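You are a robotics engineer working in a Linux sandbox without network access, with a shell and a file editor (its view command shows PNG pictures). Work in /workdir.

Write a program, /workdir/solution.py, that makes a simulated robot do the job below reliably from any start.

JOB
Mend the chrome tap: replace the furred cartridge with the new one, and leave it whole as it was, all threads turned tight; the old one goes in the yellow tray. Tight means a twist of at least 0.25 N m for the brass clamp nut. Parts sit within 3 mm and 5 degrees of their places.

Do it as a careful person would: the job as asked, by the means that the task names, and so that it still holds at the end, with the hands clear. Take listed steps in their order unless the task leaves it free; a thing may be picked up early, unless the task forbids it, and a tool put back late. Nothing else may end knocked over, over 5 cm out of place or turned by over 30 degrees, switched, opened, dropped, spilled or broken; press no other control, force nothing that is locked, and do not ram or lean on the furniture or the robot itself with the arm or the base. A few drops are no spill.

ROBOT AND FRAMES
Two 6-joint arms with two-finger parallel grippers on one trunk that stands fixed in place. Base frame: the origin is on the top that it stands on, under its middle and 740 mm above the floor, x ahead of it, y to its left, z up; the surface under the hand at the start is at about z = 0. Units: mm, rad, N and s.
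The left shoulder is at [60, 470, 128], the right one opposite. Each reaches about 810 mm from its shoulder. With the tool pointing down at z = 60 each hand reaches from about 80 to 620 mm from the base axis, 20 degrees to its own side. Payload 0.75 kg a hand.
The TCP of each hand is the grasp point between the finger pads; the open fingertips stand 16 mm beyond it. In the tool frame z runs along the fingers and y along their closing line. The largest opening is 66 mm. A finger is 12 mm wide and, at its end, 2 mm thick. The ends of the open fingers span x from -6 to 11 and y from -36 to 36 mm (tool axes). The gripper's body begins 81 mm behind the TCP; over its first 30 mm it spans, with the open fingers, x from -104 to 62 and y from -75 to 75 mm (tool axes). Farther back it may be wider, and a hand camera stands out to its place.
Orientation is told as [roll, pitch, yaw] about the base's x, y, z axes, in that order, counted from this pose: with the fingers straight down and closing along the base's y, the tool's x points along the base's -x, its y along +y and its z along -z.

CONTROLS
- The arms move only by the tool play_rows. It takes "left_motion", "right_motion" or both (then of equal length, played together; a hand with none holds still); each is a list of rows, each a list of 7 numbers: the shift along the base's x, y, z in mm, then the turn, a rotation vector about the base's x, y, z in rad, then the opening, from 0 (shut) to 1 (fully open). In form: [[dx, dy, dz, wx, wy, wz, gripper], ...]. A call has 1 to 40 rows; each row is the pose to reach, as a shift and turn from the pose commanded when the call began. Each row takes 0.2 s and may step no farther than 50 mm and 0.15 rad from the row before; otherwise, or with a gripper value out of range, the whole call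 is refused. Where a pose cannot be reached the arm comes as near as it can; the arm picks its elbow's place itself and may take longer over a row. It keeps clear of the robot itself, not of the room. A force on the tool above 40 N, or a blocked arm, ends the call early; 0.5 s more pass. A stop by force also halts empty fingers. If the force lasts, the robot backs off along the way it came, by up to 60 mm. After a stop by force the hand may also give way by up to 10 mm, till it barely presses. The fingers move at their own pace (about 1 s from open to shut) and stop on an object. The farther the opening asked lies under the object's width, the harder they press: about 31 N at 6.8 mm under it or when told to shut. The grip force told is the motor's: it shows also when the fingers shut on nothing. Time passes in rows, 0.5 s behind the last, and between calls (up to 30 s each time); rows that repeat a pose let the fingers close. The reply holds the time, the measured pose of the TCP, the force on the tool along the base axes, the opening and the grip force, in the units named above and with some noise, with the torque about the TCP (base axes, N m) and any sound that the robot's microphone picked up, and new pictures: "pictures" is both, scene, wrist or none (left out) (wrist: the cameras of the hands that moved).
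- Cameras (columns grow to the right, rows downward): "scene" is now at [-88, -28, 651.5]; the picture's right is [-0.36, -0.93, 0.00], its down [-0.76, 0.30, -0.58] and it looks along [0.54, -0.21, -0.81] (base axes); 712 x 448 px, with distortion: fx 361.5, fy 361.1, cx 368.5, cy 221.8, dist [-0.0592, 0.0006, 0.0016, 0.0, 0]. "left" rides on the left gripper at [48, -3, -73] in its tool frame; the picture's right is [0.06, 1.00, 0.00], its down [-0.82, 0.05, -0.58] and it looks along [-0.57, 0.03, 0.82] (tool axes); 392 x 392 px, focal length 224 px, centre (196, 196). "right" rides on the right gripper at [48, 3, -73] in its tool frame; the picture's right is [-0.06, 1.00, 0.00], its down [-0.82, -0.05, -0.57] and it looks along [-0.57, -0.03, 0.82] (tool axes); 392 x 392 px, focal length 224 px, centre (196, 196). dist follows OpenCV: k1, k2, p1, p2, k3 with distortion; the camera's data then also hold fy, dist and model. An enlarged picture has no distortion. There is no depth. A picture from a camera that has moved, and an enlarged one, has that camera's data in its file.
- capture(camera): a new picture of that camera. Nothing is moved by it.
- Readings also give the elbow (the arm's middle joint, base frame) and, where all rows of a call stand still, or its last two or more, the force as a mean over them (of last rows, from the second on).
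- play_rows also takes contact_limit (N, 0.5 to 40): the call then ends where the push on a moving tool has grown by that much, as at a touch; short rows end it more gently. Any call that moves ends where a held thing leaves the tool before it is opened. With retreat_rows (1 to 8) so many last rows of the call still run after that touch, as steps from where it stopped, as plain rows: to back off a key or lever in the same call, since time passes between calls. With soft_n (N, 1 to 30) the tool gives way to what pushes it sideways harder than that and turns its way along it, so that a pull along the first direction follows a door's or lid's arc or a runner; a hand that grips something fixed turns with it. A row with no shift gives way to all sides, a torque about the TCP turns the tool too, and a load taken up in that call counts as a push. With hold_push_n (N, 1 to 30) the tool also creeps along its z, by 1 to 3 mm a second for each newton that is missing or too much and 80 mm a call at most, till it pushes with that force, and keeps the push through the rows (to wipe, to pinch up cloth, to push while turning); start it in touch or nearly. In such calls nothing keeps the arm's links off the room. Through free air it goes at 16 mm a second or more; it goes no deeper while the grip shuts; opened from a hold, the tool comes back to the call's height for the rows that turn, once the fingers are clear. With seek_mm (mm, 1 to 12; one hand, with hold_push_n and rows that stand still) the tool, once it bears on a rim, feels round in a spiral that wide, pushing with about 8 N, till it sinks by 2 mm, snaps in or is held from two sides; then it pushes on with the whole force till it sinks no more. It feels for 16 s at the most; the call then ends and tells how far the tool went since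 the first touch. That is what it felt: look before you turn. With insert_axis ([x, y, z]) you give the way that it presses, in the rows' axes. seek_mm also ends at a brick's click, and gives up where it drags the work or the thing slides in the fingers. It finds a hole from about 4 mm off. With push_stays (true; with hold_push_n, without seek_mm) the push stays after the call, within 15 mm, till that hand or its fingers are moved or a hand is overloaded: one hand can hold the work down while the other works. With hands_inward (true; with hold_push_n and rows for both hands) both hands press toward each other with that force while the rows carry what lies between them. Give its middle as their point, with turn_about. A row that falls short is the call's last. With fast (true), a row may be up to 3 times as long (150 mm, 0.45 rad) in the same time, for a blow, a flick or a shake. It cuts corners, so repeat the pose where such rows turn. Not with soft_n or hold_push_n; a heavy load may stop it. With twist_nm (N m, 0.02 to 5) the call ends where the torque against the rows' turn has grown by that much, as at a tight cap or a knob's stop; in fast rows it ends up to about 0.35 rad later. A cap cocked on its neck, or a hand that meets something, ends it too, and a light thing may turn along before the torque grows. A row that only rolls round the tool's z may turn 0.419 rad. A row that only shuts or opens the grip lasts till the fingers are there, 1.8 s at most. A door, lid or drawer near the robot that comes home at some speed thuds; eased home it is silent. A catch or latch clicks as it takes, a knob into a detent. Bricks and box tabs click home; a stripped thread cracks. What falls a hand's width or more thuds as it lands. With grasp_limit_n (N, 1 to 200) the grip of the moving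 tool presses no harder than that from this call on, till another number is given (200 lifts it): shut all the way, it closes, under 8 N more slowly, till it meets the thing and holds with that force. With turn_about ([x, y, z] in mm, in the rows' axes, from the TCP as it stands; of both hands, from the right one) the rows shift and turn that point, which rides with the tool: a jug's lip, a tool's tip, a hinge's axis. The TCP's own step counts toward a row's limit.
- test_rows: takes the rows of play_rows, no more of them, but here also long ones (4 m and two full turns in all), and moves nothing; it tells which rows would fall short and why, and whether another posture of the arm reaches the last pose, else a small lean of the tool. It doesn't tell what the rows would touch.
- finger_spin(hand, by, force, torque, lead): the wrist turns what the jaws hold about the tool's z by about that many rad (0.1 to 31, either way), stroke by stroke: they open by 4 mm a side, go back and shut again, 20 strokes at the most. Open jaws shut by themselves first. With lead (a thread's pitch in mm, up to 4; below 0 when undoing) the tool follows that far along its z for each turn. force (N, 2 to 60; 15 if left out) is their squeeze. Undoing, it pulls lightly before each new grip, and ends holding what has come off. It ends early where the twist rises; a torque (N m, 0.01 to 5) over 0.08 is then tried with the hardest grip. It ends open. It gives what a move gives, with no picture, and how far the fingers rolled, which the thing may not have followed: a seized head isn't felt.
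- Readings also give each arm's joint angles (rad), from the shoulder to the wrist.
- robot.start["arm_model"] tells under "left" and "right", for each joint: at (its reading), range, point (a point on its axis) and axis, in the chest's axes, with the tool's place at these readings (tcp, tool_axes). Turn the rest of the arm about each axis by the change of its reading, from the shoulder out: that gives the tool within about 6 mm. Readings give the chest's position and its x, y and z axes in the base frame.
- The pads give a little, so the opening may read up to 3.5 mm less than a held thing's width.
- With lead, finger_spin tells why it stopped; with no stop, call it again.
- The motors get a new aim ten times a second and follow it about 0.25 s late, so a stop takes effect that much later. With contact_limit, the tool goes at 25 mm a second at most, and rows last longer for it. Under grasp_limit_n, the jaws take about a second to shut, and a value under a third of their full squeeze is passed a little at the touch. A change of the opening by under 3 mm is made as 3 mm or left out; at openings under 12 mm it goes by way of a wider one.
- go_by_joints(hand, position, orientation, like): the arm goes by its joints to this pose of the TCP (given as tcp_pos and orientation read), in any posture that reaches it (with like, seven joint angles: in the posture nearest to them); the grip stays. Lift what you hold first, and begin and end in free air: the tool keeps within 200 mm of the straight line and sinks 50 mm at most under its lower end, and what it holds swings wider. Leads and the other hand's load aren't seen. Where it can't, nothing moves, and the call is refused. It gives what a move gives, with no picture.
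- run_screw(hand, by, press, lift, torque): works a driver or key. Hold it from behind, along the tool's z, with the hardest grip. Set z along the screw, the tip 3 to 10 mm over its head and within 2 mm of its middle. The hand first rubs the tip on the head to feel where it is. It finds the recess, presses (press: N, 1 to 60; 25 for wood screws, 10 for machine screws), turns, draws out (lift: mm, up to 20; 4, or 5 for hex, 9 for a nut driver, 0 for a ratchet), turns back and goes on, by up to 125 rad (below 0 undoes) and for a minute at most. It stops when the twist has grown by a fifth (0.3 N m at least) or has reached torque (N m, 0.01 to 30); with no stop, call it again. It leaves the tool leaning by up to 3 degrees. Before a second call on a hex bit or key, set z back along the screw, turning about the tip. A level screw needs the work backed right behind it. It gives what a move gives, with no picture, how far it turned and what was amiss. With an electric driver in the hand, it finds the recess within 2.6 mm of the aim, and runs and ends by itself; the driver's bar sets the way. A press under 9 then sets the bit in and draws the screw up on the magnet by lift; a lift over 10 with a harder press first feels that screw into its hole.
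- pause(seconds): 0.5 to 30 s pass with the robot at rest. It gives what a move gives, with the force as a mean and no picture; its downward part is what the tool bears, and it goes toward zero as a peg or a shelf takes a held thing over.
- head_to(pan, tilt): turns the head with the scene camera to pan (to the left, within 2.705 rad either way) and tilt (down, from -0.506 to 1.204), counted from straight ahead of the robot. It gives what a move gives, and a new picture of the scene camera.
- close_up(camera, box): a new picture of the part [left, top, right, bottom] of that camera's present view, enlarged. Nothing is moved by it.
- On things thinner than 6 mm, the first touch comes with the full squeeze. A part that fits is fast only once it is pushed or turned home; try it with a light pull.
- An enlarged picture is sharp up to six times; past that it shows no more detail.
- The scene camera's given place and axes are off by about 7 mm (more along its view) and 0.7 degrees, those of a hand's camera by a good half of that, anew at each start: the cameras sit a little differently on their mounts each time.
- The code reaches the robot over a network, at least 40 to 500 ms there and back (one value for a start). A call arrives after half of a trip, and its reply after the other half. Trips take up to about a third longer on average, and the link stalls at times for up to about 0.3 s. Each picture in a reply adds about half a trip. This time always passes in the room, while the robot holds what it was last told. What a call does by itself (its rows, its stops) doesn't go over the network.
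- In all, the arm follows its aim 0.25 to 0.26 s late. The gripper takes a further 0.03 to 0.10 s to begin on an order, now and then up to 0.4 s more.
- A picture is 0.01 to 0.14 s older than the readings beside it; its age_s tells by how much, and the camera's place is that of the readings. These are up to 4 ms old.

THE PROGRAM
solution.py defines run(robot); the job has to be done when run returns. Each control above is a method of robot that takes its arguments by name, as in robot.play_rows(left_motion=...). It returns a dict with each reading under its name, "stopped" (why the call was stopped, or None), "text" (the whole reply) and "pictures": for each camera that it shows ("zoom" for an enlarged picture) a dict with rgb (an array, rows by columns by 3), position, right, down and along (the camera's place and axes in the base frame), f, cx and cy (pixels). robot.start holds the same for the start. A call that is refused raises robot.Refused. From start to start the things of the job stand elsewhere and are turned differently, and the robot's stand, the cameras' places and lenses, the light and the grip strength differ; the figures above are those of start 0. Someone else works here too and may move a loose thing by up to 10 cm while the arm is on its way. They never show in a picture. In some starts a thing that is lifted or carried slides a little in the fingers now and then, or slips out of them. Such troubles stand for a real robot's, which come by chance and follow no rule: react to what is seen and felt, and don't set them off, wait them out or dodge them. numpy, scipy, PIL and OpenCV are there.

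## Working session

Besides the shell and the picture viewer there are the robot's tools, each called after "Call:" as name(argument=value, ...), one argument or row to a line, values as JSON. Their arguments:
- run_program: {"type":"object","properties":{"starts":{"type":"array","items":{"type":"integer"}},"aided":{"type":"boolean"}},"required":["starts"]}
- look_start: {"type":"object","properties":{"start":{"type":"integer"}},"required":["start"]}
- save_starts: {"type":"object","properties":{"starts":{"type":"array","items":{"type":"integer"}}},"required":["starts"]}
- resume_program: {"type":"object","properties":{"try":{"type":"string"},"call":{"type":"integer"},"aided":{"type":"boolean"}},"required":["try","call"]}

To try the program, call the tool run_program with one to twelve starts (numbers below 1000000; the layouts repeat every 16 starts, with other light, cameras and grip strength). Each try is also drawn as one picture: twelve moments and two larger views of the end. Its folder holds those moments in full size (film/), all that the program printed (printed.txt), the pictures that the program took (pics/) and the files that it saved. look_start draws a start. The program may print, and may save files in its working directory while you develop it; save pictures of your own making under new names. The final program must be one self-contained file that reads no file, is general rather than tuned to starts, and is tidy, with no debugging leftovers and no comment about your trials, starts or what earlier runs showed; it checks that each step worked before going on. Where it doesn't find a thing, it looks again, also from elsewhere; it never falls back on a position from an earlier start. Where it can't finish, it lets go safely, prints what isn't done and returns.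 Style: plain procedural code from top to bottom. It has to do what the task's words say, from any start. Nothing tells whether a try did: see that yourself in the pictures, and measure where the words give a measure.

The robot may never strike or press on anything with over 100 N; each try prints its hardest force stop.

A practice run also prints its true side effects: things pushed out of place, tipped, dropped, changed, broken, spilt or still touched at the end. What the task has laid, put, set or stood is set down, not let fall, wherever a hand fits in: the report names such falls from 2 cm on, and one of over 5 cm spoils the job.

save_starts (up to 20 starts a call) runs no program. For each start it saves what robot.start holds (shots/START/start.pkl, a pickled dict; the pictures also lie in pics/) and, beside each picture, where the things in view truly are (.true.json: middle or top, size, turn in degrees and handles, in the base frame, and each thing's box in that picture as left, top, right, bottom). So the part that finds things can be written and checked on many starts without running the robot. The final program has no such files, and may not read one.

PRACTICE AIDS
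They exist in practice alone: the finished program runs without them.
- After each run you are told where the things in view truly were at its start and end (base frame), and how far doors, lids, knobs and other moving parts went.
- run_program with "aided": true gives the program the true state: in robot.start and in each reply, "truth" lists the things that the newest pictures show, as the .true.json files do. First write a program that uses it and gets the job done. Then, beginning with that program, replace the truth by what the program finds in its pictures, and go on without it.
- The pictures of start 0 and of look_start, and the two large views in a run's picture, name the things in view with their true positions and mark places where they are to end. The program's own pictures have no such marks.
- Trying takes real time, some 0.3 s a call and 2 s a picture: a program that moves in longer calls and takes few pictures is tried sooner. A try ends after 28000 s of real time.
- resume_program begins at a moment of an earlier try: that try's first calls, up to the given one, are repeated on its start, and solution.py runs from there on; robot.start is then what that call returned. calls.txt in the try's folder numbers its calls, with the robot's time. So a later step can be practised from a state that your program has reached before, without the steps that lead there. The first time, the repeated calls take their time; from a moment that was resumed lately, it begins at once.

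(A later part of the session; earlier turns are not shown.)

```bash
cd /workdir; ls; ls dev runs; wc -l dev/*.py
```

```text
__pycache__
dev
mont.py
pics
runs
shots
solution.py
start0
dev:
an.py
build.sh
core.py
devlog.py
e1.py
e2.py
e3.py
e4.py
e5.py
e6.py
e7.py
edge.py
head.py
lib0.py
plot.py
t1.py
t2.py
t3.py
t4.py
t5.py
t6.py
t7.py
t8.py
t9.py
vis.py

runs:
002_start1
003_start0
004_start0
005_start2
006_start2
006_start5
006_start9
007_start2
008_start2
009_start2
010_start2
   37 dev/an.py
  274 dev/core.py
   40 dev/devlog.py
   19 dev/e1.py
   14 dev/e2.py
   15 dev/e3.py
   13 dev/e4.py
   18 dev/e5.py
   36 dev/e6.py
   23 dev/e7.py
   65 dev/edge.py
   14 dev/head.py
   48 dev/lib0.py
   17 dev/plot.py
   23 dev/t1.py
   17 dev/t2.py
   28 dev/t3.py
   11 dev/t4.py
   11 dev/t5.py
   32 dev/t6.py
   16 dev/t7.py
   17 dev/t8.py
   16 dev/t9.py
  154 dev/vis.py
  958 total
```

```bash
cd /workdir/dev; cat head.py vis.py edge.py
```

```text
import cv2
import numpy as np
from scipy.ndimage import map_coordinates
from scipy.optimize import least_squares
from scipy.spatial.transform import Rotation as Rot

DOWN = np.diag([-1., 1., -1.])
TURNING = [0, 1, 3, 4, 5, 6]


class Trouble(Exception):
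    pass


MAT_Z, SLAB_Z = 9., 29.
SLAB = np.array([65., 90.])      # half sizes of the slab
RES = 2.                         # map pixels per mm
PAD = np.array([90., 115.])


def pose(R, p):
    T = np.eye(4)
    T[:3, :3], T[:3, 3] = R, p
    return T


def inv(T):
    return pose(T[:3, :3].T, -T[:3, :3].T @ T[:3, 3])


def apply(T, X):
    return np.asarray(X, float) @ T[:3, :3].T + T[:3, 3]


def small(v):
    return pose(Rot.from_rotvec(v[3:]).as_matrix(), v[:3])


def told_pose(pic):
    return pose(Rot.from_matrix(np.array([pic['right'], pic['down'], pic['along']]).T).as_matrix(), pic['position'])


def lens(pic):
    return np.array([[pic['f'], 0, pic['cx'] - .5], [0, pic.get('fy', pic['f']), pic['cy'] - .5], [0, 0, 1.]])


def project(K, T, X):
    c = apply(inv(T), X) @ K.T
    return c[..., :2] / np.maximum(c[..., 2:], 1e-6)


def plane_to_pixels(K, T, z):
    W = inv(T)
    return K @ np.c_[W[:3, 0], W[:3, 1], W[:3, 2] * z + W[:3, 3]]


def warp_points(H, xy):
    q = np.c_[xy, np.ones(len(xy))] @ H.T
    return q[:, :2] / q[:, 2:]


def top_view(img, H, half, res):
    """img redrawn on a plane: columns run along x, rows along y, both from -half."""
    A = np.array([[1 / res, 0, -half[0]], [0, 1 / res, -half[1]], [0, 0, 1]])
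    size = tuple(int(2 * h * res) + 1 for h in half)
    return cv2.warpPerspective(img.astype(np.float32), H @ A, size, flags=cv2.INTER_LINEAR | cv2.WARP_INVERSE_MAP)


def grain(g, res):
    g = np.sqrt(np.maximum(g, 0) + 4)
    return cv2.GaussianBlur(g, (0, 0), .7 * res) - cv2.GaussianBlur(g, (0, 0), 4 * res)


def square_up(img, H):
    """Shift, turn and scale H till the slab's side edges and far edge lie where they belong."""
    for reach in (22, 5, 3):
        top = top_view(img, H, PAD, RES)
        core = top[int((PAD[1] - 60) * RES):int((PAD[1] + 60) * RES), int((PAD[0] - 35) * RES):int((PAD[0] + 35) * RES)]
        k = np.median(core[..., 1] / (core[..., 0] + 1))
        teal = top[..., 1] - k * top[..., 0]
        s = np.arange(-reach - 4, reach + 4.01, .25)
        rows, gaps = [], []
        for mid, n, half in [((x, 90 * y), (0, y), 9) for x in (-18, 0, 18) for y in (-1, 1)] + [((65, y), (1, 0), 6) for y in (-50, 50)]:
            mid, n = np.array(mid, float), np.array(n, float)
            t = np.array([-n[1], n[0]])
            P = (mid + s[:, None, None] * n + np.linspace(-half, half, 25)[:, None] * t + PAD) * RES
            prof = map_coordinates(teal, [P[..., 1], P[..., 0]], order=1, mode='nearest').mean(1)
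            step = np.convolve(prof, np.r_[np.ones(8), -np.ones(8)], 'same')
            step[:16] = step[-16:] = 0
            i = int(np.argmax(step))
            lo, hi = prof[i - 10:i - 5].mean(), prof[i + 5:i + 10].mean()
            gaps.append(s[i + 5] - .125 - .25 * np.clip((prof[i - 5:i + 5] - lo) / (hi - lo + 1e-6), 0, 1).sum())
            rows.append([n[0], n[1], mid @ n, n[1] * mid[0] - n[0] * mid[1]])
        fit = least_squares(lambda v: np.array(rows) @ v - gaps, np.zeros(4), loss='soft_l1', f_scale=.5)
        x, y, a, b = fit.x
        H = H @ np.array([[1 + a, -b, x], [b, 1 + a, y], [0, 0, 1]])
    return H, fit.fun


def make_map(img, H):
    """The slab's grain from above and the spots on it that are matched."""
    g = grain(top_view(img.mean(2), H, PAD, RES), RES)
    spots = np.array([(x, y) for x in np.arange(-56, 57, 7.) for y in np.arange(-80, 81, 7.27)])
    return dict(fine=g, coarse=g[::2, ::2].copy(), spots=np.round(spots))


def match(slab, gray, K, T, res, size, reach, least):
    """Slab spots and the pixels that show them, searched round where the pose T puts them."""
    H = plane_to_pixels(K, T, SLAB_Z)
    ref = slab['fine' if res == RES else 'coarse']
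    half = PAD + reach
    scale = np.linalg.norm(T[:3, 3] - [0, 0, SLAB_Z]) / K[0, 0] * res
    if scale < .8:
        gray = cv2.GaussianBlur(gray, (0, 0), .45 / scale)
    g = grain(top_view(gray, H, half, res), res)
    h, r = int(size * res), int(reach * res)
    spots, seen = [], []
    for xy in slab['spots'][::1 if reach < 8 else 2]:
        if (np.abs(xy) + size > SLAB).any():
            continue
        u, v = ((xy + PAD) * res).astype(int)
        c = cv2.matchTemplate(g[v - h:v + h + 2 * r + 1, u - h:u + h + 2 * r + 1], ref[v - h:v + h + 1, u - h:u + h + 1], cv2.TM_CCOEFF_NORMED)
        _, best, _, (i, j) = cv2.minMaxLoc(c)
        if best < least or not (0 < i < 2 * r and 0 < j < 2 * r):
            continue
        sub = [.5 * (a - b) / (a + b - 2 * best - 1e-9) for a, b in ((c[j, i - 1], c[j, i + 1]), (c[j - 1, i], c[j + 1, i]))]
        spots.append(xy)
        seen.append(xy + (np.array([i, j]) + sub - r) / res)
    return np.array(spots).reshape(-1, 2), np.array(seen).reshape(-1, 2), H


def locate(slab, pic, guess, wide=True):
    """The true pose of a camera from the slab's grain, with the matches used; None where too little is seen."""
    gray, K, T = pic['rgb'].astype(np.float32).mean(2), lens(pic), guess
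    for res, size, reach, least, tol in ([(1, 11, 45, .5, 3.)] if wide else []) + [(1, 9, 10, .6, 1.2), (2, 7, 3, .75, .6), (2, 7, 2, .8, .4)]:
        spots, seen, H = match(slab, gray, K, T, res, size, reach, least)
        if len(spots) < 6:
            return None
        _, ok = cv2.estimateAffine2D(spots, seen, ransacReprojThreshold=tol, maxIters=3000)
        if ok is None or ok.sum() < 6:
            return None
        ok = ok.ravel() > 0 if reach > 2 else np.ones(len(ok), bool)
        spots, px = spots[ok], warp_points(H, seen[ok])
        X, mm = np.c_[spots, np.full(len(spots), SLAB_Z)], np.linalg.norm(T[:3, 3] - [0, 0, SLAB_Z]) / K[0, 0]
        prior = np.repeat([.01, 2.], 3) * tol / 3
        fit = least_squares(lambda v: np.r_[(project(K, T @ small(v), X) - px).ravel() * mm, v * prior], np.zeros(6), loss='soft_l1', f_scale=tol / 4, x_scale=[100] * 3 + [1] * 3)
        T = T @ small(fit.x)
    good = np.hypot(*fit.fun[:-6].reshape(-1, 2).T) < .45
    if good.sum() < 12:
        return None
    cov = np.linalg.inv(fit.jac.T @ fit.jac) * np.mean(fit.fun[:-6].reshape(-1, 2)[good] ** 2) * 4
    return dict(T=T, K=K, spots=spots[good], px=px[good], mm=mm, rms=np.sqrt(np.mean(fit.fun[:-6].reshape(-1, 2)[good] ** 2)), sigma=np.degrees(np.sqrt(np.trace(cov[3:, 3:]))))


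def true_shape(views):
    """The stretch, shear and keystone of the map that make all views of it agree."""
    def bend(v):
        return np.array([[1 + v[0], v[1], 0], [0, 1, 0], [v[2] / 100, v[3] / 100, 1]])

    def gaps(v):
        out = [v[:4] * 5]
        for k, w in enumerate(views):
            X = np.c_[warp_points(bend(v), w['spots']), np.full(len(w['spots']), SLAB_Z)]
            out.append((project(w['K'], w['T'] @ small(v[4 + 6 * k:10 + 6 * k]), X) - w['px']).ravel() * w['mm'])
        return np.concatenate(out)
    fit = least_squares(gaps, np.zeros(4 + 6 * len(views)), x_scale='jac')
    print('shape', fit.x[:4].round(4), np.sqrt(np.mean(fit.fun ** 2)).round(3))
    return bend(fit.x)
def slopes(pic, blur=1.):
    g = cv2.GaussianBlur(np.sqrt(pic['rgb'].astype(np.float32) + 4), (0, 0), blur)
    return cv2.Sobel(g, cv2.CV_32F, 1, 0, scale=.125 * blur), cv2.Sobel(g, cv2.CV_32F, 0, 1, scale=.125 * blur)


def sample(img, px):
    flat = px.reshape(-1, px.shape[-2], 2).astype(np.float32)
    return cv2.remap(img, flat[..., 0], flat[..., 1], cv2.INTER_LINEAR).reshape(px.shape[:-1] + img.shape[2:])


def edge_strength(slope, px, normal):
    """How strongly the colour changes at these pixels across, and not along, the expected edge."""
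    gx, gy = sample(slope[0], px), sample(slope[1], px)
    nx, ny = normal[..., :1], normal[..., 1:]
    return np.maximum(np.linalg.norm(gx * nx + gy * ny, axis=-1) - np.linalg.norm(gy * nx - gx * ny, axis=-1), 0)


def line(a, b, n=12):
    a, b = np.array(a, float), np.array(b, float)
    return np.c_[a + np.linspace(.08, .92, n)[:, None] * (b - a), np.tile((b - a) / np.linalg.norm(b - a), (n, 1))]


def circle(r, z, start=0, end=360, n=60):
    a = np.radians(np.linspace(start, end, n, endpoint=False))
    return np.c_[r * np.cos(a), r * np.sin(a), np.full(n, z), -np.sin(a), np.cos(a), np.zeros(n)]


def drawn(K, T, outline):
    """Pixels and pixel normals of an outline (rows of point and direction) for a camera at T."""
    px = project(K, T, outline[:, :3])
    t = project(K, T, outline[:, :3] + .05 * outline[:, 3:]) - px
    t /= np.linalg.norm(t, axis=1, keepdims=True) + 1e-12
    return px, np.c_[t[:, 1], -t[:, 0]]


def fit_outline(views, spread, tries=(), reaches=(8, 5, 3, 2), cap=.25):
    """Find the numbers v that lay outlines on the pictures' edges.

    Each view is (picture, function of v that gives pixels and normals). The best of the tries is refined;
    spread says how far each number is expected from zero. Gives v and the share of the outline that was seen.
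    """
    spread = np.array(spread, float)
    v = np.zeros(len(spread))
    if len(tries):
        coarse = [slopes(pic, 2.) for pic, _ in views]
        score = [np.mean([np.minimum(edge_strength(s, *draw(t)), cap).mean() for s, (_, draw) in zip(coarse, views)]) for t in tries]
        v = np.array(tries[int(np.argmax(score))], float)
    fine = [slopes(pic, 1.2) for pic, _ in views]
    for reach in reaches:
        s = np.arange(-reach, reach + .01, .25)
        marks = []
        for slope, (_, draw) in zip(fine, views):
            px, n = draw(v)
            e = edge_strength(slope, px[:, None] + s[:, None] * n[:, None], n[:, None])
            i = np.argmax(e * (1 - .5 * (s / reach) ** 2), 1)
            peak = e[np.arange(len(i)), i]
            weight = np.clip(peak / (.4 * cap), 0, 1) * (np.abs(s[i]) < reach)
            marks.append((px + s[i, None] * n, n, weight))

        def gaps(u):
            return np.concatenate([((draw(u * spread)[0] - at) * n).sum(1) * w for (_, draw), (at, n, w) in zip(views, marks)] + [.3 * u])
        fit = least_squares(gaps, v / spread, loss='cauchy', f_scale=max(.6, reach / 4), diff_step=1e-4, x_scale=1.)
        v = fit.x * spread
    weight = np.concatenate([m[2] for m in marks])
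    return v, np.mean((np.abs(fit.fun[:len(weight)]) < 1.2 * weight) & (weight > .4))
```

```bash
cd /workdir/dev; cat core.py devlog.py build.sh e4.py
```

```text
def rotation(v):
    return cv2.Rodrigues(np.asarray(v, float))[0]


def rotation_vector(R):
    return Rot.from_matrix(R).as_rotvec()


def aimed(p, yaw, tilt=0.):
    """Tool pose at p, turned by yaw about the vertical, the fingers swung forward by tilt (degrees)."""
    return pose(rotation([0, 0, np.radians(yaw)]) @ rotation([0, -np.radians(tilt), 0]) @ DOWN, p)


def moved(T, shift):
    return pose(T[:3, :3], T[:3, 3] + shift)


def gap(A, B):
    """Shift and rotation vector that lead from pose B to pose A."""
    return np.r_[A[:3, 3] - B[:3, 3], rotation_vector(A[:3, :3] @ B[:3, :3].T)]


def act(job, control, **arguments):
    reply = getattr(job['robot'], control)(**arguments)
    if 'left_tcp_pos' in reply:
        job['now'] = reply
    return reply


def read_pose(job, hand):
    now = job['now']
    return pose(Rot.from_euler('xyz', now[hand + '_orientation']).as_matrix() @ DOWN, now[hand + '_tcp_pos'])


def new_arm(job, hand):
    start = job['now']
    model, chest = start['arm_model'][hand], np.array(start['chest position'], float)
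    axes = np.array(model['axis'], float)[TURNING]
    return dict(at=np.array(model['at'], float)[TURNING], points=np.array(model['point'], float)[TURNING] + chest,
                axes=axes / np.linalg.norm(axes, axis=1, keepdims=True), range=np.array(model['range'], float)[TURNING],
                home=pose(Rot.from_matrix(np.array(model['tool_axes']).T).as_matrix(), np.array(model['tcp']) + chest),
                mount=inv(read_pose(job, hand)) @ told_pose(start['pictures'][hand]),
                errors=np.zeros(24), trim=np.eye(4), views=[], grip=1.)


def chain(arm, q):
    """Tool pose and Jacobian at the joint angles q."""
    T, axes, points = np.eye(4), [], []
    for angle, axis, point in zip(q - arm['at'], arm['axes'], arm['points']):
        axes.append(T[:3, :3] @ axis)
        points.append(apply(T, point))
        R = rotation(axis * angle)
        T = T @ pose(R, point - R @ point)
    T = T @ arm['home']
    return T, np.r_[np.cross(axes, T[:3, 3] - points).T, np.transpose(axes)]


def solve_joints(arm, forward, goal, q):
    """Joint angles near q at which forward gives the goal, and how many mm are left over."""
    weight = np.repeat([1., 200.], 3)
    for _ in range(40):
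        miss = gap(goal, forward(q)) * weight
        if np.abs(miss).max() < .01:
            break
        J = chain(arm, q)[1] * weight[:, None]
        step = np.linalg.solve(J.T @ J + 4 * np.eye(6), J.T @ miss)
        q = np.clip(q + step / max(1, np.abs(step).max() / .4), *arm['range'].T)
    return q, np.linalg.norm(miss)


def joints(job, hand):
    arm = job[hand]
    q = np.array(job['now'][hand + '_joint angles'], float)[TURNING]
    return solve_joints(arm, lambda a: chain(arm, a)[0], read_pose(job, hand), q)[0]


def bent_tool(job, arm, q, errors):
    """The tool in the tap's frame, given the joints' offsets and sag and the errors of foot and flange."""
    T, J = chain(arm, q)
    load = -(J[:3] + np.cross(J[3:].T, -110 * T[:3, 2]).T)[2] / 500
    return small(errors[12:18]) @ job['base'] @ chain(arm, q + errors[:6] + errors[6:12] * load)[0] @ small(np.r_[errors[18:21], 0, 0, 0])


def tool_at(job, hand, q):
    return job[hand]['trim'] @ bent_tool(job, job[hand], q, job[hand]['errors'])


def tool(job, hand):
    return tool_at(job, hand, joints(job, hand))


def calibrate(job, hand):
    arm = job[hand]
    spread = np.r_[[.05] * 6, 0.001, .03, .05, .03, .03, .001, 8, 8, 8, .006, .006, .02, 1.5, 1.5, 2, .007, .007, .007]

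    def camera(errors):
        tips = pose(np.eye(3), [0, 0, 16])
        return tips @ small(np.r_[0, 0, 0, errors[21:]]) @ inv(tips) @ arm['finger_mount']

    def gaps(u):
        errors = u * spread
        return np.r_[np.ravel([gap(bent_tool(job, arm, w['q'], errors) @ camera(errors), w['T']) / np.repeat([.4, .0017], 3) / max(1, w['sigma'] / .15) for w in arm['views']]), u]
    fit = least_squares(gaps, arm['errors'] / spread, loss='soft_l1', f_scale=2., max_nfev=12)
    arm['errors'], arm['trim'] = fit.x * spread, np.eye(4)
    arm['mount'] = camera(arm['errors'])
    return np.sqrt(np.mean(fit.fun[:-24] ** 2))


def joints_for(job, hand, goal):
    return solve_joints(job[hand], lambda q: tool_at(job, hand, q), goal, joints(job, hand))


def play(job, hand, steps, grip=None, **options):
    arm = job[hand]
    if grip is not None:
        arm['grip'] = float(np.clip(grip, 0, 1))
    return act(job, 'play_rows', **{hand + '_motion': [[float(x) for x in s] + [arm['grip']] for s in steps]}, **options)


def ramp(change, pace=25., rest=0):
    n = int(np.clip(np.ceil(max(np.linalg.norm(change[:3]) / pace, np.linalg.norm(change[3:]) / min(.14, pace / 180))), 1, 40 - rest))
    return [change * min(1, (i + 1) / n) for i in range(n + rest)]


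def change_for(job, hand, goal):
    q, left = joints_for(job, hand, goal)
    if left > 3:
        raise Trouble('the %s hand cannot reach %s' % (hand, goal[:3, 3].round()))
    return gap(chain(job[hand], q)[0], read_pose(job, hand))


def go(job, hand, goal, pace=25., grip=None, rest=0, **options):
    return play(job, hand, ramp(change_for(job, hand, goal), pace, rest), grip, **options)


def picture(job, camera, box=None):
    if box is None:
        return act(job, 'capture', camera=camera)['pictures'][camera]
    return act(job, 'close_up', camera=camera, box=[int(round(b)) for b in box])['pictures']['zoom']


def finger_outline(width):
    out = []
    for side in (-1, 1):
        m = np.array([1, side, 1.])
        front, back = np.array([4.8, width / 2, 16]), np.array([-4.8, width / 2 - .1, 16])
        out += [line(front * m, back * m), line((front + [0, 2, 0]) * m, (front + [3.52, 8.41, -16]) * m), line(back * m, (back + [-6.19, 1.67, -16]) * m)]
    return np.vstack(out)


def find_fingers(job, hand):
    """Where the hand's camera sits, as told by the fingertips in its picture."""
    arm, views = job[hand], []
    for grip in (.35, 1.):
        play(job, hand, [np.zeros(6)] * 2, grip)
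        pic = picture(job, hand, [88, 68, 304, 284])
        outline = finger_outline(job['now'][hand + '_gripper_width'])
        views.append((pic, lambda v, K=lens(pic), outline=outline: drawn(K, arm['mount'] @ small(v), outline)))
    tries = [(x, y, z, 0, 0, 0) for x in np.arange(-9, 9.1, .75) for y in np.arange(-9, 9.1, .75) for z in (-6, -3, 0, 3, 6)]
    v, seen = fit_outline(views, [5, 5, 5, .004, .004, .007], tries)
    arm['finger_mount'] = arm['mount'] = arm['mount'] @ small(v)
    print(hand, 'fingers', v.round(3), arm['mount'][:3, 3].round(2), round(seen, 2))
    return seen > .6


def on_plane(pic, middle, z, half, res):
    """A camera's picture redrawn on the level plane at z round middle (base frame), lens distortion removed."""
    x, y = np.meshgrid(*[np.arange(-h, h + 1e-6, 1 / res) + m for h, m in zip(half, middle)])
    c = apply(inv(told_pose(pic)), np.stack([x, y, np.full_like(x, z)], -1))
    px = cv2.projectPoints(c.reshape(-1, 3), np.zeros(3), np.zeros(3), lens(pic), np.array(pic.get('dist', np.zeros(5)), float))[0]
    return sample(pic['rgb'].astype(np.float32), px.reshape(x.shape + (2,)))


def box_round(pic, points, aspect=1.):
    """A box of the given shape in this camera's view that holds these points of its own frame."""
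    px = cv2.projectPoints(np.array(points, float), np.zeros(3), np.zeros(3), lens(pic), np.array(pic.get('dist', np.zeros(5)), float))[0][:, 0]
    size = np.array(pic['rgb'].shape[1::-1], float)
    half = np.minimum(max(np.ptp(px[:, 0]) / aspect, np.ptp(px[:, 1])) / 2 * np.array([aspect, 1]), size / 2)
    mid = np.clip((px.min(0) + px.max(0)) / 2, half, size - half)
    return np.r_[mid - half, mid + half]


def find_slab(pic):
    """Middle and turn of the granite slab: the speckled patch inside the teal mat."""
    res, middle, half = .5, np.array([330., 0.]), np.array([330., 480.])
    top = cv2.GaussianBlur(on_plane(pic, middle, MAT_Z, half, res), (0, 0), 1)
    teal = ((top[..., 1] > 1.12 * top[..., 0]) & (top[..., 1] > .85 * top[..., 2]) & (top[..., 1] > 15)).astype(np.uint8)
    teal = cv2.morphologyEx(teal, cv2.MORPH_OPEN, np.ones((3, 3), np.uint8))
    contours = cv2.findContours(teal, cv2.RETR_EXTERNAL, cv2.CHAIN_APPROX_NONE)[0]
    if not contours:
        return None
    centre, size, angle = cv2.minAreaRect(max(contours, key=cv2.contourArea))
    if abs(max(size) / res - 588) > 45 or abs(min(size) / res - 318) > 45:
        return None
    turn = np.radians((angle + 45) % 90 - 45)
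    return np.array(centre) / res - half + middle + rotation([0, 0, turn])[:2, :2] @ [40, 0], turn


def map_slab(job):
    for pan, tilt in ((0, .95), (0, .8), (.3, .95), (-.3, .95)):
        pic = act(job, 'head_to', pan=pan, tilt=tilt)['pictures']['scene']
        found = find_slab(pic)
        if found is None:
            continue
        job['base'] = pose(np.eye(3), np.r_[-found[0], 0])
        job['base'] = small([0, 0, 0, 0, 0, -found[1]]) @ job['base']
        corners = [(x, y, SLAB_Z) for x in (-88, 88) for y in (-113, 113)]
        near = picture(job, 'scene', box_round(pic, apply(inv(job['base'] @ told_pose(pic)), corners), 1.59))
        H, misfit = square_up(near['rgb'], plane_to_pixels(lens(near), job['base'] @ told_pose(near), SLAB_Z))
        if np.abs(misfit).max() < 2:
            job['slab'] = make_map(near['rgb'], H)
            job['slab'].update(rgb=near['rgb'], H=H)
            job['overview'] = pic
            return
    raise Trouble('the tap was not found')


def survey(job, hand, stations):
    """Learn how the arm truly stands from pictures of the slab, taken at these tool poses."""
    arm = job[hand]
    for station in stations:
        if joints_for(job, hand, station)[1] > 1:
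            continue
        go(job, hand, station, 35, rest=2)
        pic, q = picture(job, hand, [49, 0, 343, 294]), joints(job, hand)
        view = locate(job['slab'], pic, tool_at(job, hand, q) @ arm['mount'])
        if view is not None:
            arm['views'].append(dict(view, q=q, pic=pic))
            if len(arm['views']) < 3:
                calibrate(job, hand)
    if len(arm['views']) < 4:
        raise Trouble('the %s camera does not make out the slab' % hand)


def refine_map(job, hand):
    arm, slab = job[hand], job['slab']
    for _ in range(2):
        slab['H'] = square_up(slab['rgb'], slab['H'] @ np.linalg.inv(true_shape(arm['views'])))[0]
        slab.update(make_map(slab['rgb'], slab['H']))
        for view in arm['views']:
            view.update(locate(slab, view['pic'], view['T'], False) or {})


def look(job, hand, box=None):
    """A picture of the hand's camera with its true pose, which is checked against the slab where that shows."""
    arm = job[hand]
    pic, q = picture(job, hand, box), joints(job, hand)
    guess = tool_at(job, hand, q) @ arm['mount']
    view = locate(job['slab'], pic, guess, False)
    pic['sure'] = view is not None and view['sigma'] < .3
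    if pic['sure']:
        arm['trim'] = view['T'] @ inv(guess) @ arm['trim']
    pic['T'] = tool_at(job, hand, q) @ arm['mount']
    print('  look', None if view is None else (len(view['spots']), round(view['sigma'], 2), gap(view['T'] @ inv(arm['mount']), guess @ inv(arm['mount'])).round(3)))
    return pic


def get_ready(job):
    for hand in ('left', 'right'):
        job[hand] = new_arm(job, hand)
    job['base'] = np.eye(4)
    for hand, side in (('left', 1), ('right', -1)):
        go(job, hand, aimed([210, 320 * side, 280], -45 * side), 40)
    map_slab(job)
    go(job, 'left', aimed([-70, 200, 190], -60, 0), 40, rest=1)
    if not find_fingers(job, 'left'):
        raise Trouble('fingers')
    survey(job, 'left', [aimed(p, yaw, tilt) for p, yaw, tilt in (
        ([-30, 90, 205], -70, 0), ([-10, 75, 200], -125, 0), ([-60, 40, 205], -25, 0), ([-70, 30, 205], 25, 0),
        ([-20, 30, 210], -50, 12), ([-50, 150, 200], -70, 15), ([-10, 150, 110], -90, 5), ([-90, 140, 100], -50, 10))])
    refine_map(job, 'left')
    print('calibration', calibrate(job, 'left'), job['left']['errors'].reshape(4, 6).round(3), len(job['left']['views']))


import json, pickle, base64, zlib
np.set_printoptions(precision=3,suppress=True,linewidth=200)
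class Logger:
    def __init__(s,robot):
        s.robot=robot;s.start=robot.start;s.Refused=robot.Refused;s.n=-1;s.job=None;s.truth={};s.note('start',{},robot.start)
    def note(s,name,kw,r):
        s.n+=1
        d={k:v for k,v in r.items() if k!='pictures'}
        for c,p in r.get('pictures',{}).items():
            cv2.imwrite('p%03d_%s.png'%(s.n,c),p['rgb'][:,:,::-1]); d.setdefault('pics',{})[c]={k:v for k,v in p.items() if k!='rgb'}
        tr=r.get('truth') or []
        for t in (tr['things'] if isinstance(tr,dict) else tr):
            if 'centre' in t: s.truth[t['name']]=t
        x={}
        j=s.job
        if j and 'left' in j and 'right' in j and 'base' in j:
            old=j['now']
            if 'left_tcp_pos' in r: j['now']=r
            for h in('left','right'): x[h]=tool(j,h);x[h+'_mount']=j[h]['mount']
            j['now']=old
        with open('log.jsonl','a') as f: f.write(json.dumps(dict(n=s.n,call=name,kw=kw,r=d,x=x),default=lambda o:np.array(o).tolist())+'\n')
        return r
    def __getattr__(s,name):
        return lambda **kw: s.note(name,kw,getattr(s.robot,name)(**kw))
def show(job,t='',h='left'):
    r=job['now'];T=tool(job,h);e=np.degrees(Rot.from_matrix(T[:3,:3]@DOWN).as_euler('xyz'))
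    extra=[l for l in r['text'].split('\n') if not l.startswith(('left_','right_','clock','chest','head','left joints','right joints'))]
    print(job['robot'].n,t,'p',T[:3,3].round(1),'o',e.round(1),'F',r[h+'_contact_force'],'T',r[h+'_wrist_torque'],'w',r[h+'_gripper_width'],r[h+'_grasp_force'],' | '.join(extra)[:400])
def save_state(job,name='state'):
    j={k:v for k,v in job.items() if k not in('robot','now')}
    for h in('left','right'): j[h]=dict(j[h],views=[{k:v for k,v in w.items() if k!='pic'} for w in j[h]['views']])
    pickle.dump(j,open('%s_%d.pkl'%(name,job['robot'].n),'wb'));print('SAVED',name,job['robot'].n)
def dev_job(robot):
    robot=Logger(robot);job=dict(robot=robot,now=robot.start)
    if STATE: job.update(pickle.loads(zlib.decompress(base64.b64decode(STATE))))
    robot.job=job
    return job
def truths(job,*names):
    for k,t in job['robot'].truth.items():
        if any(n in k for n in names): print('   TRUTH',k,t['centre'],t['size'],'yaw',t['yaw'],'tilt',t['tilt'],t['foot_top_z'])
#!/bin/bash
# build.sh main.py [state.pkl]
cd /workdir/dev
( cat head.py; for f in vis.py edge.py core.py $(ls parts.py steps.py 2>/dev/null) devlog.py; do cat $f; echo; echo; done
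python3 -c "
import sys,zlib,base64
print('STATE=',repr(base64.b64encode(zlib.compress(open('/workdir/'+sys.argv[1],'rb').read())).decode()) if len(sys.argv)>1 else None)" $2
cat $1 ) > ../solution.py
python3 -m py_compile ../solution.py
def run(robot):
    job=dev_job(robot)
    get_ready(job);print(job['base'][:3,3])
    go(job,'left',aimed([-60,120,210],-35,0))
    go(job,'left',aimed([0,0,205],-35,10));look(job,'left');save_state(job)
    for i in range(2): go(job,'left',aimed([0,0,188],-35,0));show(job)
    look(job,'left')
    for i in range(3): go(job,'left',aimed([0,0,162],-35,0),10);show(job)
    look(job,'left');picture(job,'scene',[280,150,439,250])
    play(job,'left',[np.zeros(6)]*2,0);show(job,'shut');look(job,'left');save_state(job)
    for i in range(8):
        play(job,'left',ramp(np.array([0,0,4,0,0,0.]),2));show(job,'up');picture(job,'scene');truths(job,'lever','tap body')
    look(job,'left');picture(job,'scene',[280,150,439,250]);save_state(job)
```

View /workdir/start0/pics/000_scene.png

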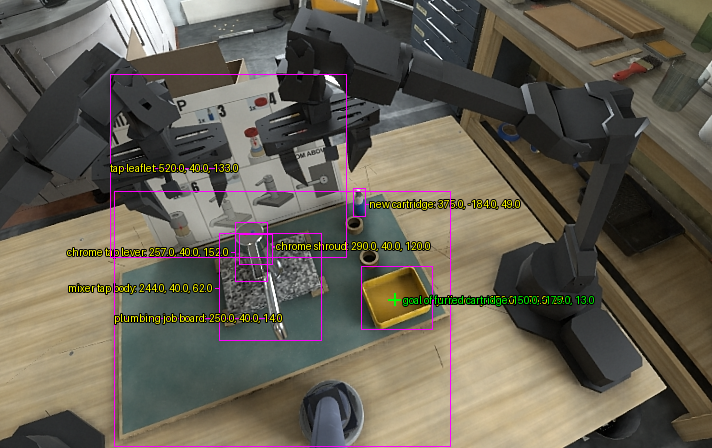

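```bash
cd /workdir; head -c 3000 runs/010_start2/printed.txt; echo; cat dev/e7.py; ls runs/007_start2; cat runs/007_start2/printed.txt | cut -c1-220
```

```text
left hand would fall short: row 1 (row 1: joint 5 at its end (1 is at the shoulder); short by 443.0 mm and 0.0 rad; no clear posture reaches the last pose from here)
left hand would fall short: row 1 (row 1: joint 5 at its end (1 is at the shoulder); short by 275.0 mm and 0.0 rad; no clear posture reaches the last pose from here)
left hand would fall short: row 1 (row 1: joint 5 at its end (1 is at the shoulder); short by 178.0 mm and 0.0 rad; no clear posture reaches the last pose from here)
arrive 7.8 [1311  750  614 1782] [ 0 10 -2  4] 168.7
pause 8.8 [1311  752  607 1784] [ 0  4 -1  0] 169.2
pause 9.9 [1311  752  607 1784] [ 1  3 -1 -1] 169.1
pause 10.9 [1311  752  607 1784] [1 6 2 0] 169.0
pause 14.5 [1312  754  607 1784] [ 0  5  1 -1] 168.7
pause 18.1 [1312  754  607 1784] [ 3  5  2 -1] 168.5
pause 21.6 [1312  756  606 1784] [0 4 1 0] 168.3
zero 22.4 [1312  756  606 1784] [0 4 2 0] 168.2
zero 23.1 [1312  756  606 1784] [0 5 2 0] 168.2
zero 23.9 [1312  756  606 1784] [1 5 2 0] 168.1
zero 24.6 [1312  756  606 1784] [-1  3  1 -1] 168.1
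J3 +1 25.5 [1312  756  614 1778] [ 1  0  3 -2] 165.6
J3 +1 26.2 [1312  763  604 1789] [ 1 12  0  5] 165.0
J3 +1 27.0 [1312  763  604 1789] [ 0  2  2 -4] 165.0
J3 +1 27.8 [1312  770  599 1796] [-2  5  4 -1] 162.9
J3 +1 28.5 [1312  770  613 1789] [ 0 -3  3 -5] 158.4
J3 +1 29.3 [1312  770  613 1796] [ 0  6 -3  4] 158.5
J3 +1 30.1 [1312  771  609 1799] [ 0  5  7 -5] 158.7
J3 +1 30.8 [1312  771  623 1796] [-1  0 -6  4] 154.4
J3 +1 31.6 [1312  773  621 1796] [2 3 0 1] 154.4
J3 -1 32.3 [1312  775  613 1803] [ 1 12 -1  5] 155.9
J3 -1 33.1 [1312  777  611 1796] [ 3  1  6 -5] 155.7
J3 -1 33.9 [1312  775  600 1803] [-3  6 -5  4] 158.9
J3 -1 34.6 [1312  780  585 1812] [-1  9 -2  5] 160.6
J3 -1 35.4 [1312  784  586 1803] [ 0 -3  0 -3] 159.4
J3 -1 36.1 [1312  784  588 1799] [ 0 -7  2 -4] 158.5
J3 -1 37.0 [1312  782  581 1805] [ 0  2 -5  5] 161.1
J3 -1 37.7 [1312  782  579 1803] [ 0  3 -2  4] 161.6
J3 -1 38.5 [1312  782  578 1798] [ 1 -4  0 -2] 161.9
J2 +1 39.4 [1312  782  592 1785] [ 1 -7 -4  0] 158.0
J2 +1 40.1 [1314  782  576 1799] [ 3  6 -2  4] 162.2
J2 +1 40.9 [1314  784  576 1798] [-1  7  3 -5] 162.1
J2 +1 41.6 [1314  789  576 1798] [ 0  9  3 -3] 159.0
J2 +1 42.4 [1314  796  576 1798] [ 2  5 -3  4] 155.1
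J2 +1 43.1 [1314  805  572 1799] [ 2  9 -2  4] 151.3
J2 +1 44.0 [1314  805  588 1792] [ 0  4 -4  5] 146.5
J2 +1 44.9 [1314  806  590 1787] [ 0 -1  2 -5] 145.9
J2 +1 45.6 [1314  810  588 1792] [-1  7 -4  5] 143.8
J2 -1 46.4 [1314  820  559 1810] [ 2  8 -3  5] 146.7
J2 -1 47.1 [1314  822  564 1805] [ 0 -1  2  0] 144.5
J2 -1 47.9 [1314  822  564 1805] [ 0 -5  0 -3] 144.5
J2 -1 48.6 [1314  822  564 1806] [ 1 -9 -7  5] 144.7
J2 -1 49.4 [1314  820  571 1801] [  0 -17  -2  -5] 143.6
J2 -1 50.1 [1314  812  574 1798] [  1 -17  -2  -5] 146.7
J2 -1 50.9 [1314  808  571 1803] [  0 -12 -11   5] 149.9
J2 -1 51.7 [1314  803  576 1796] [  0 -17 -10   4] 151.0
J2 -1 52.6 [1314  801  532 1824] [ 0 -1  0 -2] 164.2

GIVE=np.array([5,5.3,8.3,30,16,30])
def lag(job,hand,q,key='_contact_force'):
    T,J=chain(job[hand],q);Jw=J[:3]+np.cross(J[3:].T,-199.7*T[:3,2]).T
    now=job['now']
    return -GIVE*(Jw.T@now[hand+key]/1000+J[3:].T@now[hand+'_wrist_torque'])
def run(robot):
    job=dev_job(robot)
    for hand in ('left', 'right'): job[hand] = new_arm(job, hand)
    job['base']=np.eye(4);arm=job['left']
    for d in ([700,0,0],[0,-900,0],[0,0,300]): print(act(job,'test_rows',left_motion=[d+[0,0,0,1]])['text'][:300])
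    go(job,'right',aimed([210,-380,280],45),40)
    go(job,'left',aimed([200,100,240],-60),40)
    C=aimed([200,-53,170],-60);go(job,'left',C)
    def pr(t):
        q=joints(job,'left');r=job['now']
        print(t,'%.1f'%r['clock'],(np.array(r['left_joint angles'])[[0,1,3,5]]*1000).astype(int),lag(job,'left',q)[[0,1,2,4]].round().astype(int),r['left_tcp_pos'][2])
    pr('arrive')
    for i in range(6): act(job,'pause',seconds=.5 if i<3 else 3);pr('pause')
    for i in range(4): play(job,'left',[np.zeros(6)]);pr('zero')
    for j,s in ((2,1),(2,-1),(1,1),(1,-1)):
        for i in range(9):
            q=joints(job,'left');dq=np.zeros(6);dq[j]=.005*s
            play(job,'left',[gap(chain(arm,q+dq)[0],chain(arm,q)[0])]);pr('J%d %+d'%(j+1,s))
calls.txt
film
film.png
log.jsonl
p000_left.png
p000_right.png
p000_scene.png
p003_scene.png
p004_zoom.png
p007_zoom.png
p009_zoom.png
p011_zoom.png
p013_zoom.png
p015_zoom.png
p017_zoom.png
p019_zoom.png
p021_zoom.png
p023_zoom.png
p025_zoom.png
p028_left.png
p031_left.png
p035_left.png
p036_zoom.png
p038_left.png
p040_scene.png
p042_scene.png
p044_scene.png
p046_scene.png
p048_scene.png
p050_scene.png
p052_scene.png
p054_scene.png
p055_left.png
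p056_zoom.png
pics
printed.txt
solution.py
state_28.pkl
state_38.pkl
state_56.pkl
left fingers [-0.388 -1.    -4.932  0.     0.     0.002] [ 50.4   -4.37 -75.48] 0.99
shape [-0.001  0.002  0.    -0.001] 0.073
shape [-0.  0.  0. -0.] 0.074
calibration 0.4707945110841183 [[ 0.031 -0.     0.018 -0.076 -0.032  0.013]
 [-0.     0.002 -0.021  0.    -0.004  0.   ]
 [-1.537 -1.339  0.283  0.003 -0.006  0.002]
 [ 4.256 -0.258 -1.275 -0.     0.002 -0.   ]] 8
[-390.  -40.    0.]
  look (93, np.float64(0.19), array([ 0.429, -0.03 , -0.048, -0.   , -0.001, -0.001]))
SAVED state 28
29  p [ -0.8  -1.4 187.4] o [  0.1  -0.3 -35. ] F [-9.1, 10.4, -4.5] T [-0.19, -0.22, 0.03] w 65.9 0.1 
30  p [ -0.6  -0.6 187.5] o [ -0.3   0.2 -35. ] F [0.9, -2.2, 2.7] T [0.2, 0.05, 0.04] w 65.9 0.1 
  look (148, np.float64(0.14), array([ 0.144, -0.162, -0.061,  0.001,  0.   ,  0.   ]))
32  p [  0.8   0.6 150.3] o [  0.4   1.2 -35. ] F [17.1, -20.8, 4.3] T [0.18, 0.2, -0.02] w 65.9 0.0 
33  p [  0.4   0.5 160.5] o [  0.2   0.3 -35. ] F [14.5, -17.0, 4.3] T [0.22, 0.14, -0.05] w 65.9 0.1 
34  p [  0.8   0.1 164.9] o [  0.1  -0.2 -35. ] F [15.0, -16.2, 4.7] T [0.24, 0.12, 0.02] w 65.9 0.1 
  look (122, np.float64(0.17), array([ 0.046, -0.345, -1.54 ,  0.001,  0.002,  0.002]))
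37 shut p [  0.7  -0.5 162. ] o [ -0.   -0.1 -34.8] F [11.4, -12.5, 0.7] T [0.27, 0.17, -0.03] w 47.0 33.2 
  look (121, np.float64(0.16), array([-0.137,  0.294,  1.113, -0.002, -0.002, -0.002]))
SAVED state 38
39 up p [  0.7  -0.2 163.1] o [ -0.   -0.2 -34.9] F [-7.2, 9.1, -18.1] T [-0.33, -0.31, 0.01] w 47.0 32.5 
   TRUTH chrome tap lever [357.0, 40.0, 152.0] [48.0, 114.0, 26.0] yaw -90.0 tilt 0 [139.0, 165.0]
   TRUTH mixer tap body [344.0, 40.0, 62.0] [180.0, 223.0, 105.0] yaw -90.0 tilt 0 [9.0, 114.0]
41 up p [ -1.4  -0.2 164.3] o [  0.    0.3 -35.1] F [-16.0, 18.6, -25.6] T [-0.31, -0.24, -0.05] w 47.0 32.8 
   TRUTH chrome tap lever [355.0, 40.0, 153.0] [48.0, 114.0, 26.0] yaw -90.0 tilt 1 [139.0, 167.0]
   TRUTH mixer tap body [343.0, 40.0, 62.0] [180.0, 223.0, 105.0] yaw -90.0 tilt 1 [7.0, 116.0]
43 up p [  0.2   0.8 175.2] o [ -0.1  -0.2 -34.8] F [-3.0, 3.9, -7.3] T [-0.22, -0.25, 0.04] w 47.0 32.8 heard: pop
   TRUTH chrome tap lever [357.0, 41.0, 163.0] [48.0, 114.0, 26.0] yaw -89.0 tilt 2 [148.0, 178.0]
   TRUTH mixer tap body [344.0, 40.0, 62.0] [180.0, 223.0, 105.0] yaw -90.0 tilt 0 [9.0, 114.0]
45 up p [ -0.2   0.8 186.5] o [ -0.4  -1.  -34.6] F [-10.3, 10.5, -7.7] T [-0.18, -0.24, 0.04] w 47.0 32.9 
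   TRUTH chrome tap lever [356.0, 41.0, 174.0] [48.0, 114.0, 26.0] yaw -89.0 tilt 3 [159.0, 190.0]
   TRUTH mixer tap body [344.0, 40.0, 62.0] [180.0, 223.0, 105.0] yaw -90.0 tilt 0 [9.0, 114.0]
47 up p [ -0.7   1.4 194. ] o [ -0.5  -1.3 -34.5] F [-10.5, 14.3, -7.4] T [-0.17, -0.25, 0.03] w 47.0 32.8 
   TRUTH chrome tap lever [356.0, 41.0, 182.0] [48.0, 114.0, 26.0] yaw -89.0 tilt 3 [166.0, 198.0]
   TRUTH mixer tap body [344.0, 40.0, 62.0] [180.0, 223.0, 105.0] yaw -90.0 tilt 0 [9.0, 114.0]
49 up p [ -0.5   0.6 197.5] o [ -0.6  -1.5 -34.3] F [-10.9, 11.9, -7.0] T [-0.18, -0.26, -0.01] w 47.0 32.4 
   TRUTH chrome tap lever [356.0, 40.0, 185.0] [48.0, 114.0, 26.0] yaw -89.0 tilt 3 [169.0, 201.0]
   TRUTH mixer tap body [344.0, 40.0, 62.0] [180.0, 223.0, 105.0] yaw -90.0 tilt 0 [9.0, 114.0]
51 up p [ -0.7  -0.2 201.9] o [ -0.7  -1.4 -34.1] F [-7.3, 8.1, -2.9] T [-0.15, -0.2, 0.05] w 47.0 32.7 
   TRUTH chrome tap lever [356.0, 39.0, 190.0] [48.0, 114.0, 26.0] yaw -89.0 tilt 3 [174.0, 206.0]
   TRUTH mixer tap body [344.0, 40.0, 62.0] [180.0, 223.0, 105.0] yaw -90.0 tilt 0 [9.0, 114.0]
53 up p [ -1.6   0.4 205.3] o [ -0.8  -1.4 -33.8] F [-4.6, 3.7, -1.3] T [-0.18, -0.25, 0.03] w 47.0 32.6 
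   TRUTH chrome tap lever [355.0, 40.0, 193.0] [48.0, 114.0, 26.0] yaw -89.0 tilt 3 [178.0, 209.0]
   TRUTH mixer tap body [344.0, 40.0, 62.0] [180.0, 223.0, 105.0] yaw -90.0 tilt 0 [9.0, 114.0]
  look (112, np.float64(0.3), array([ 0.335, -0.47 ,  1.049,  0.002,  0.   , -0.004]))
SAVED state 56
```

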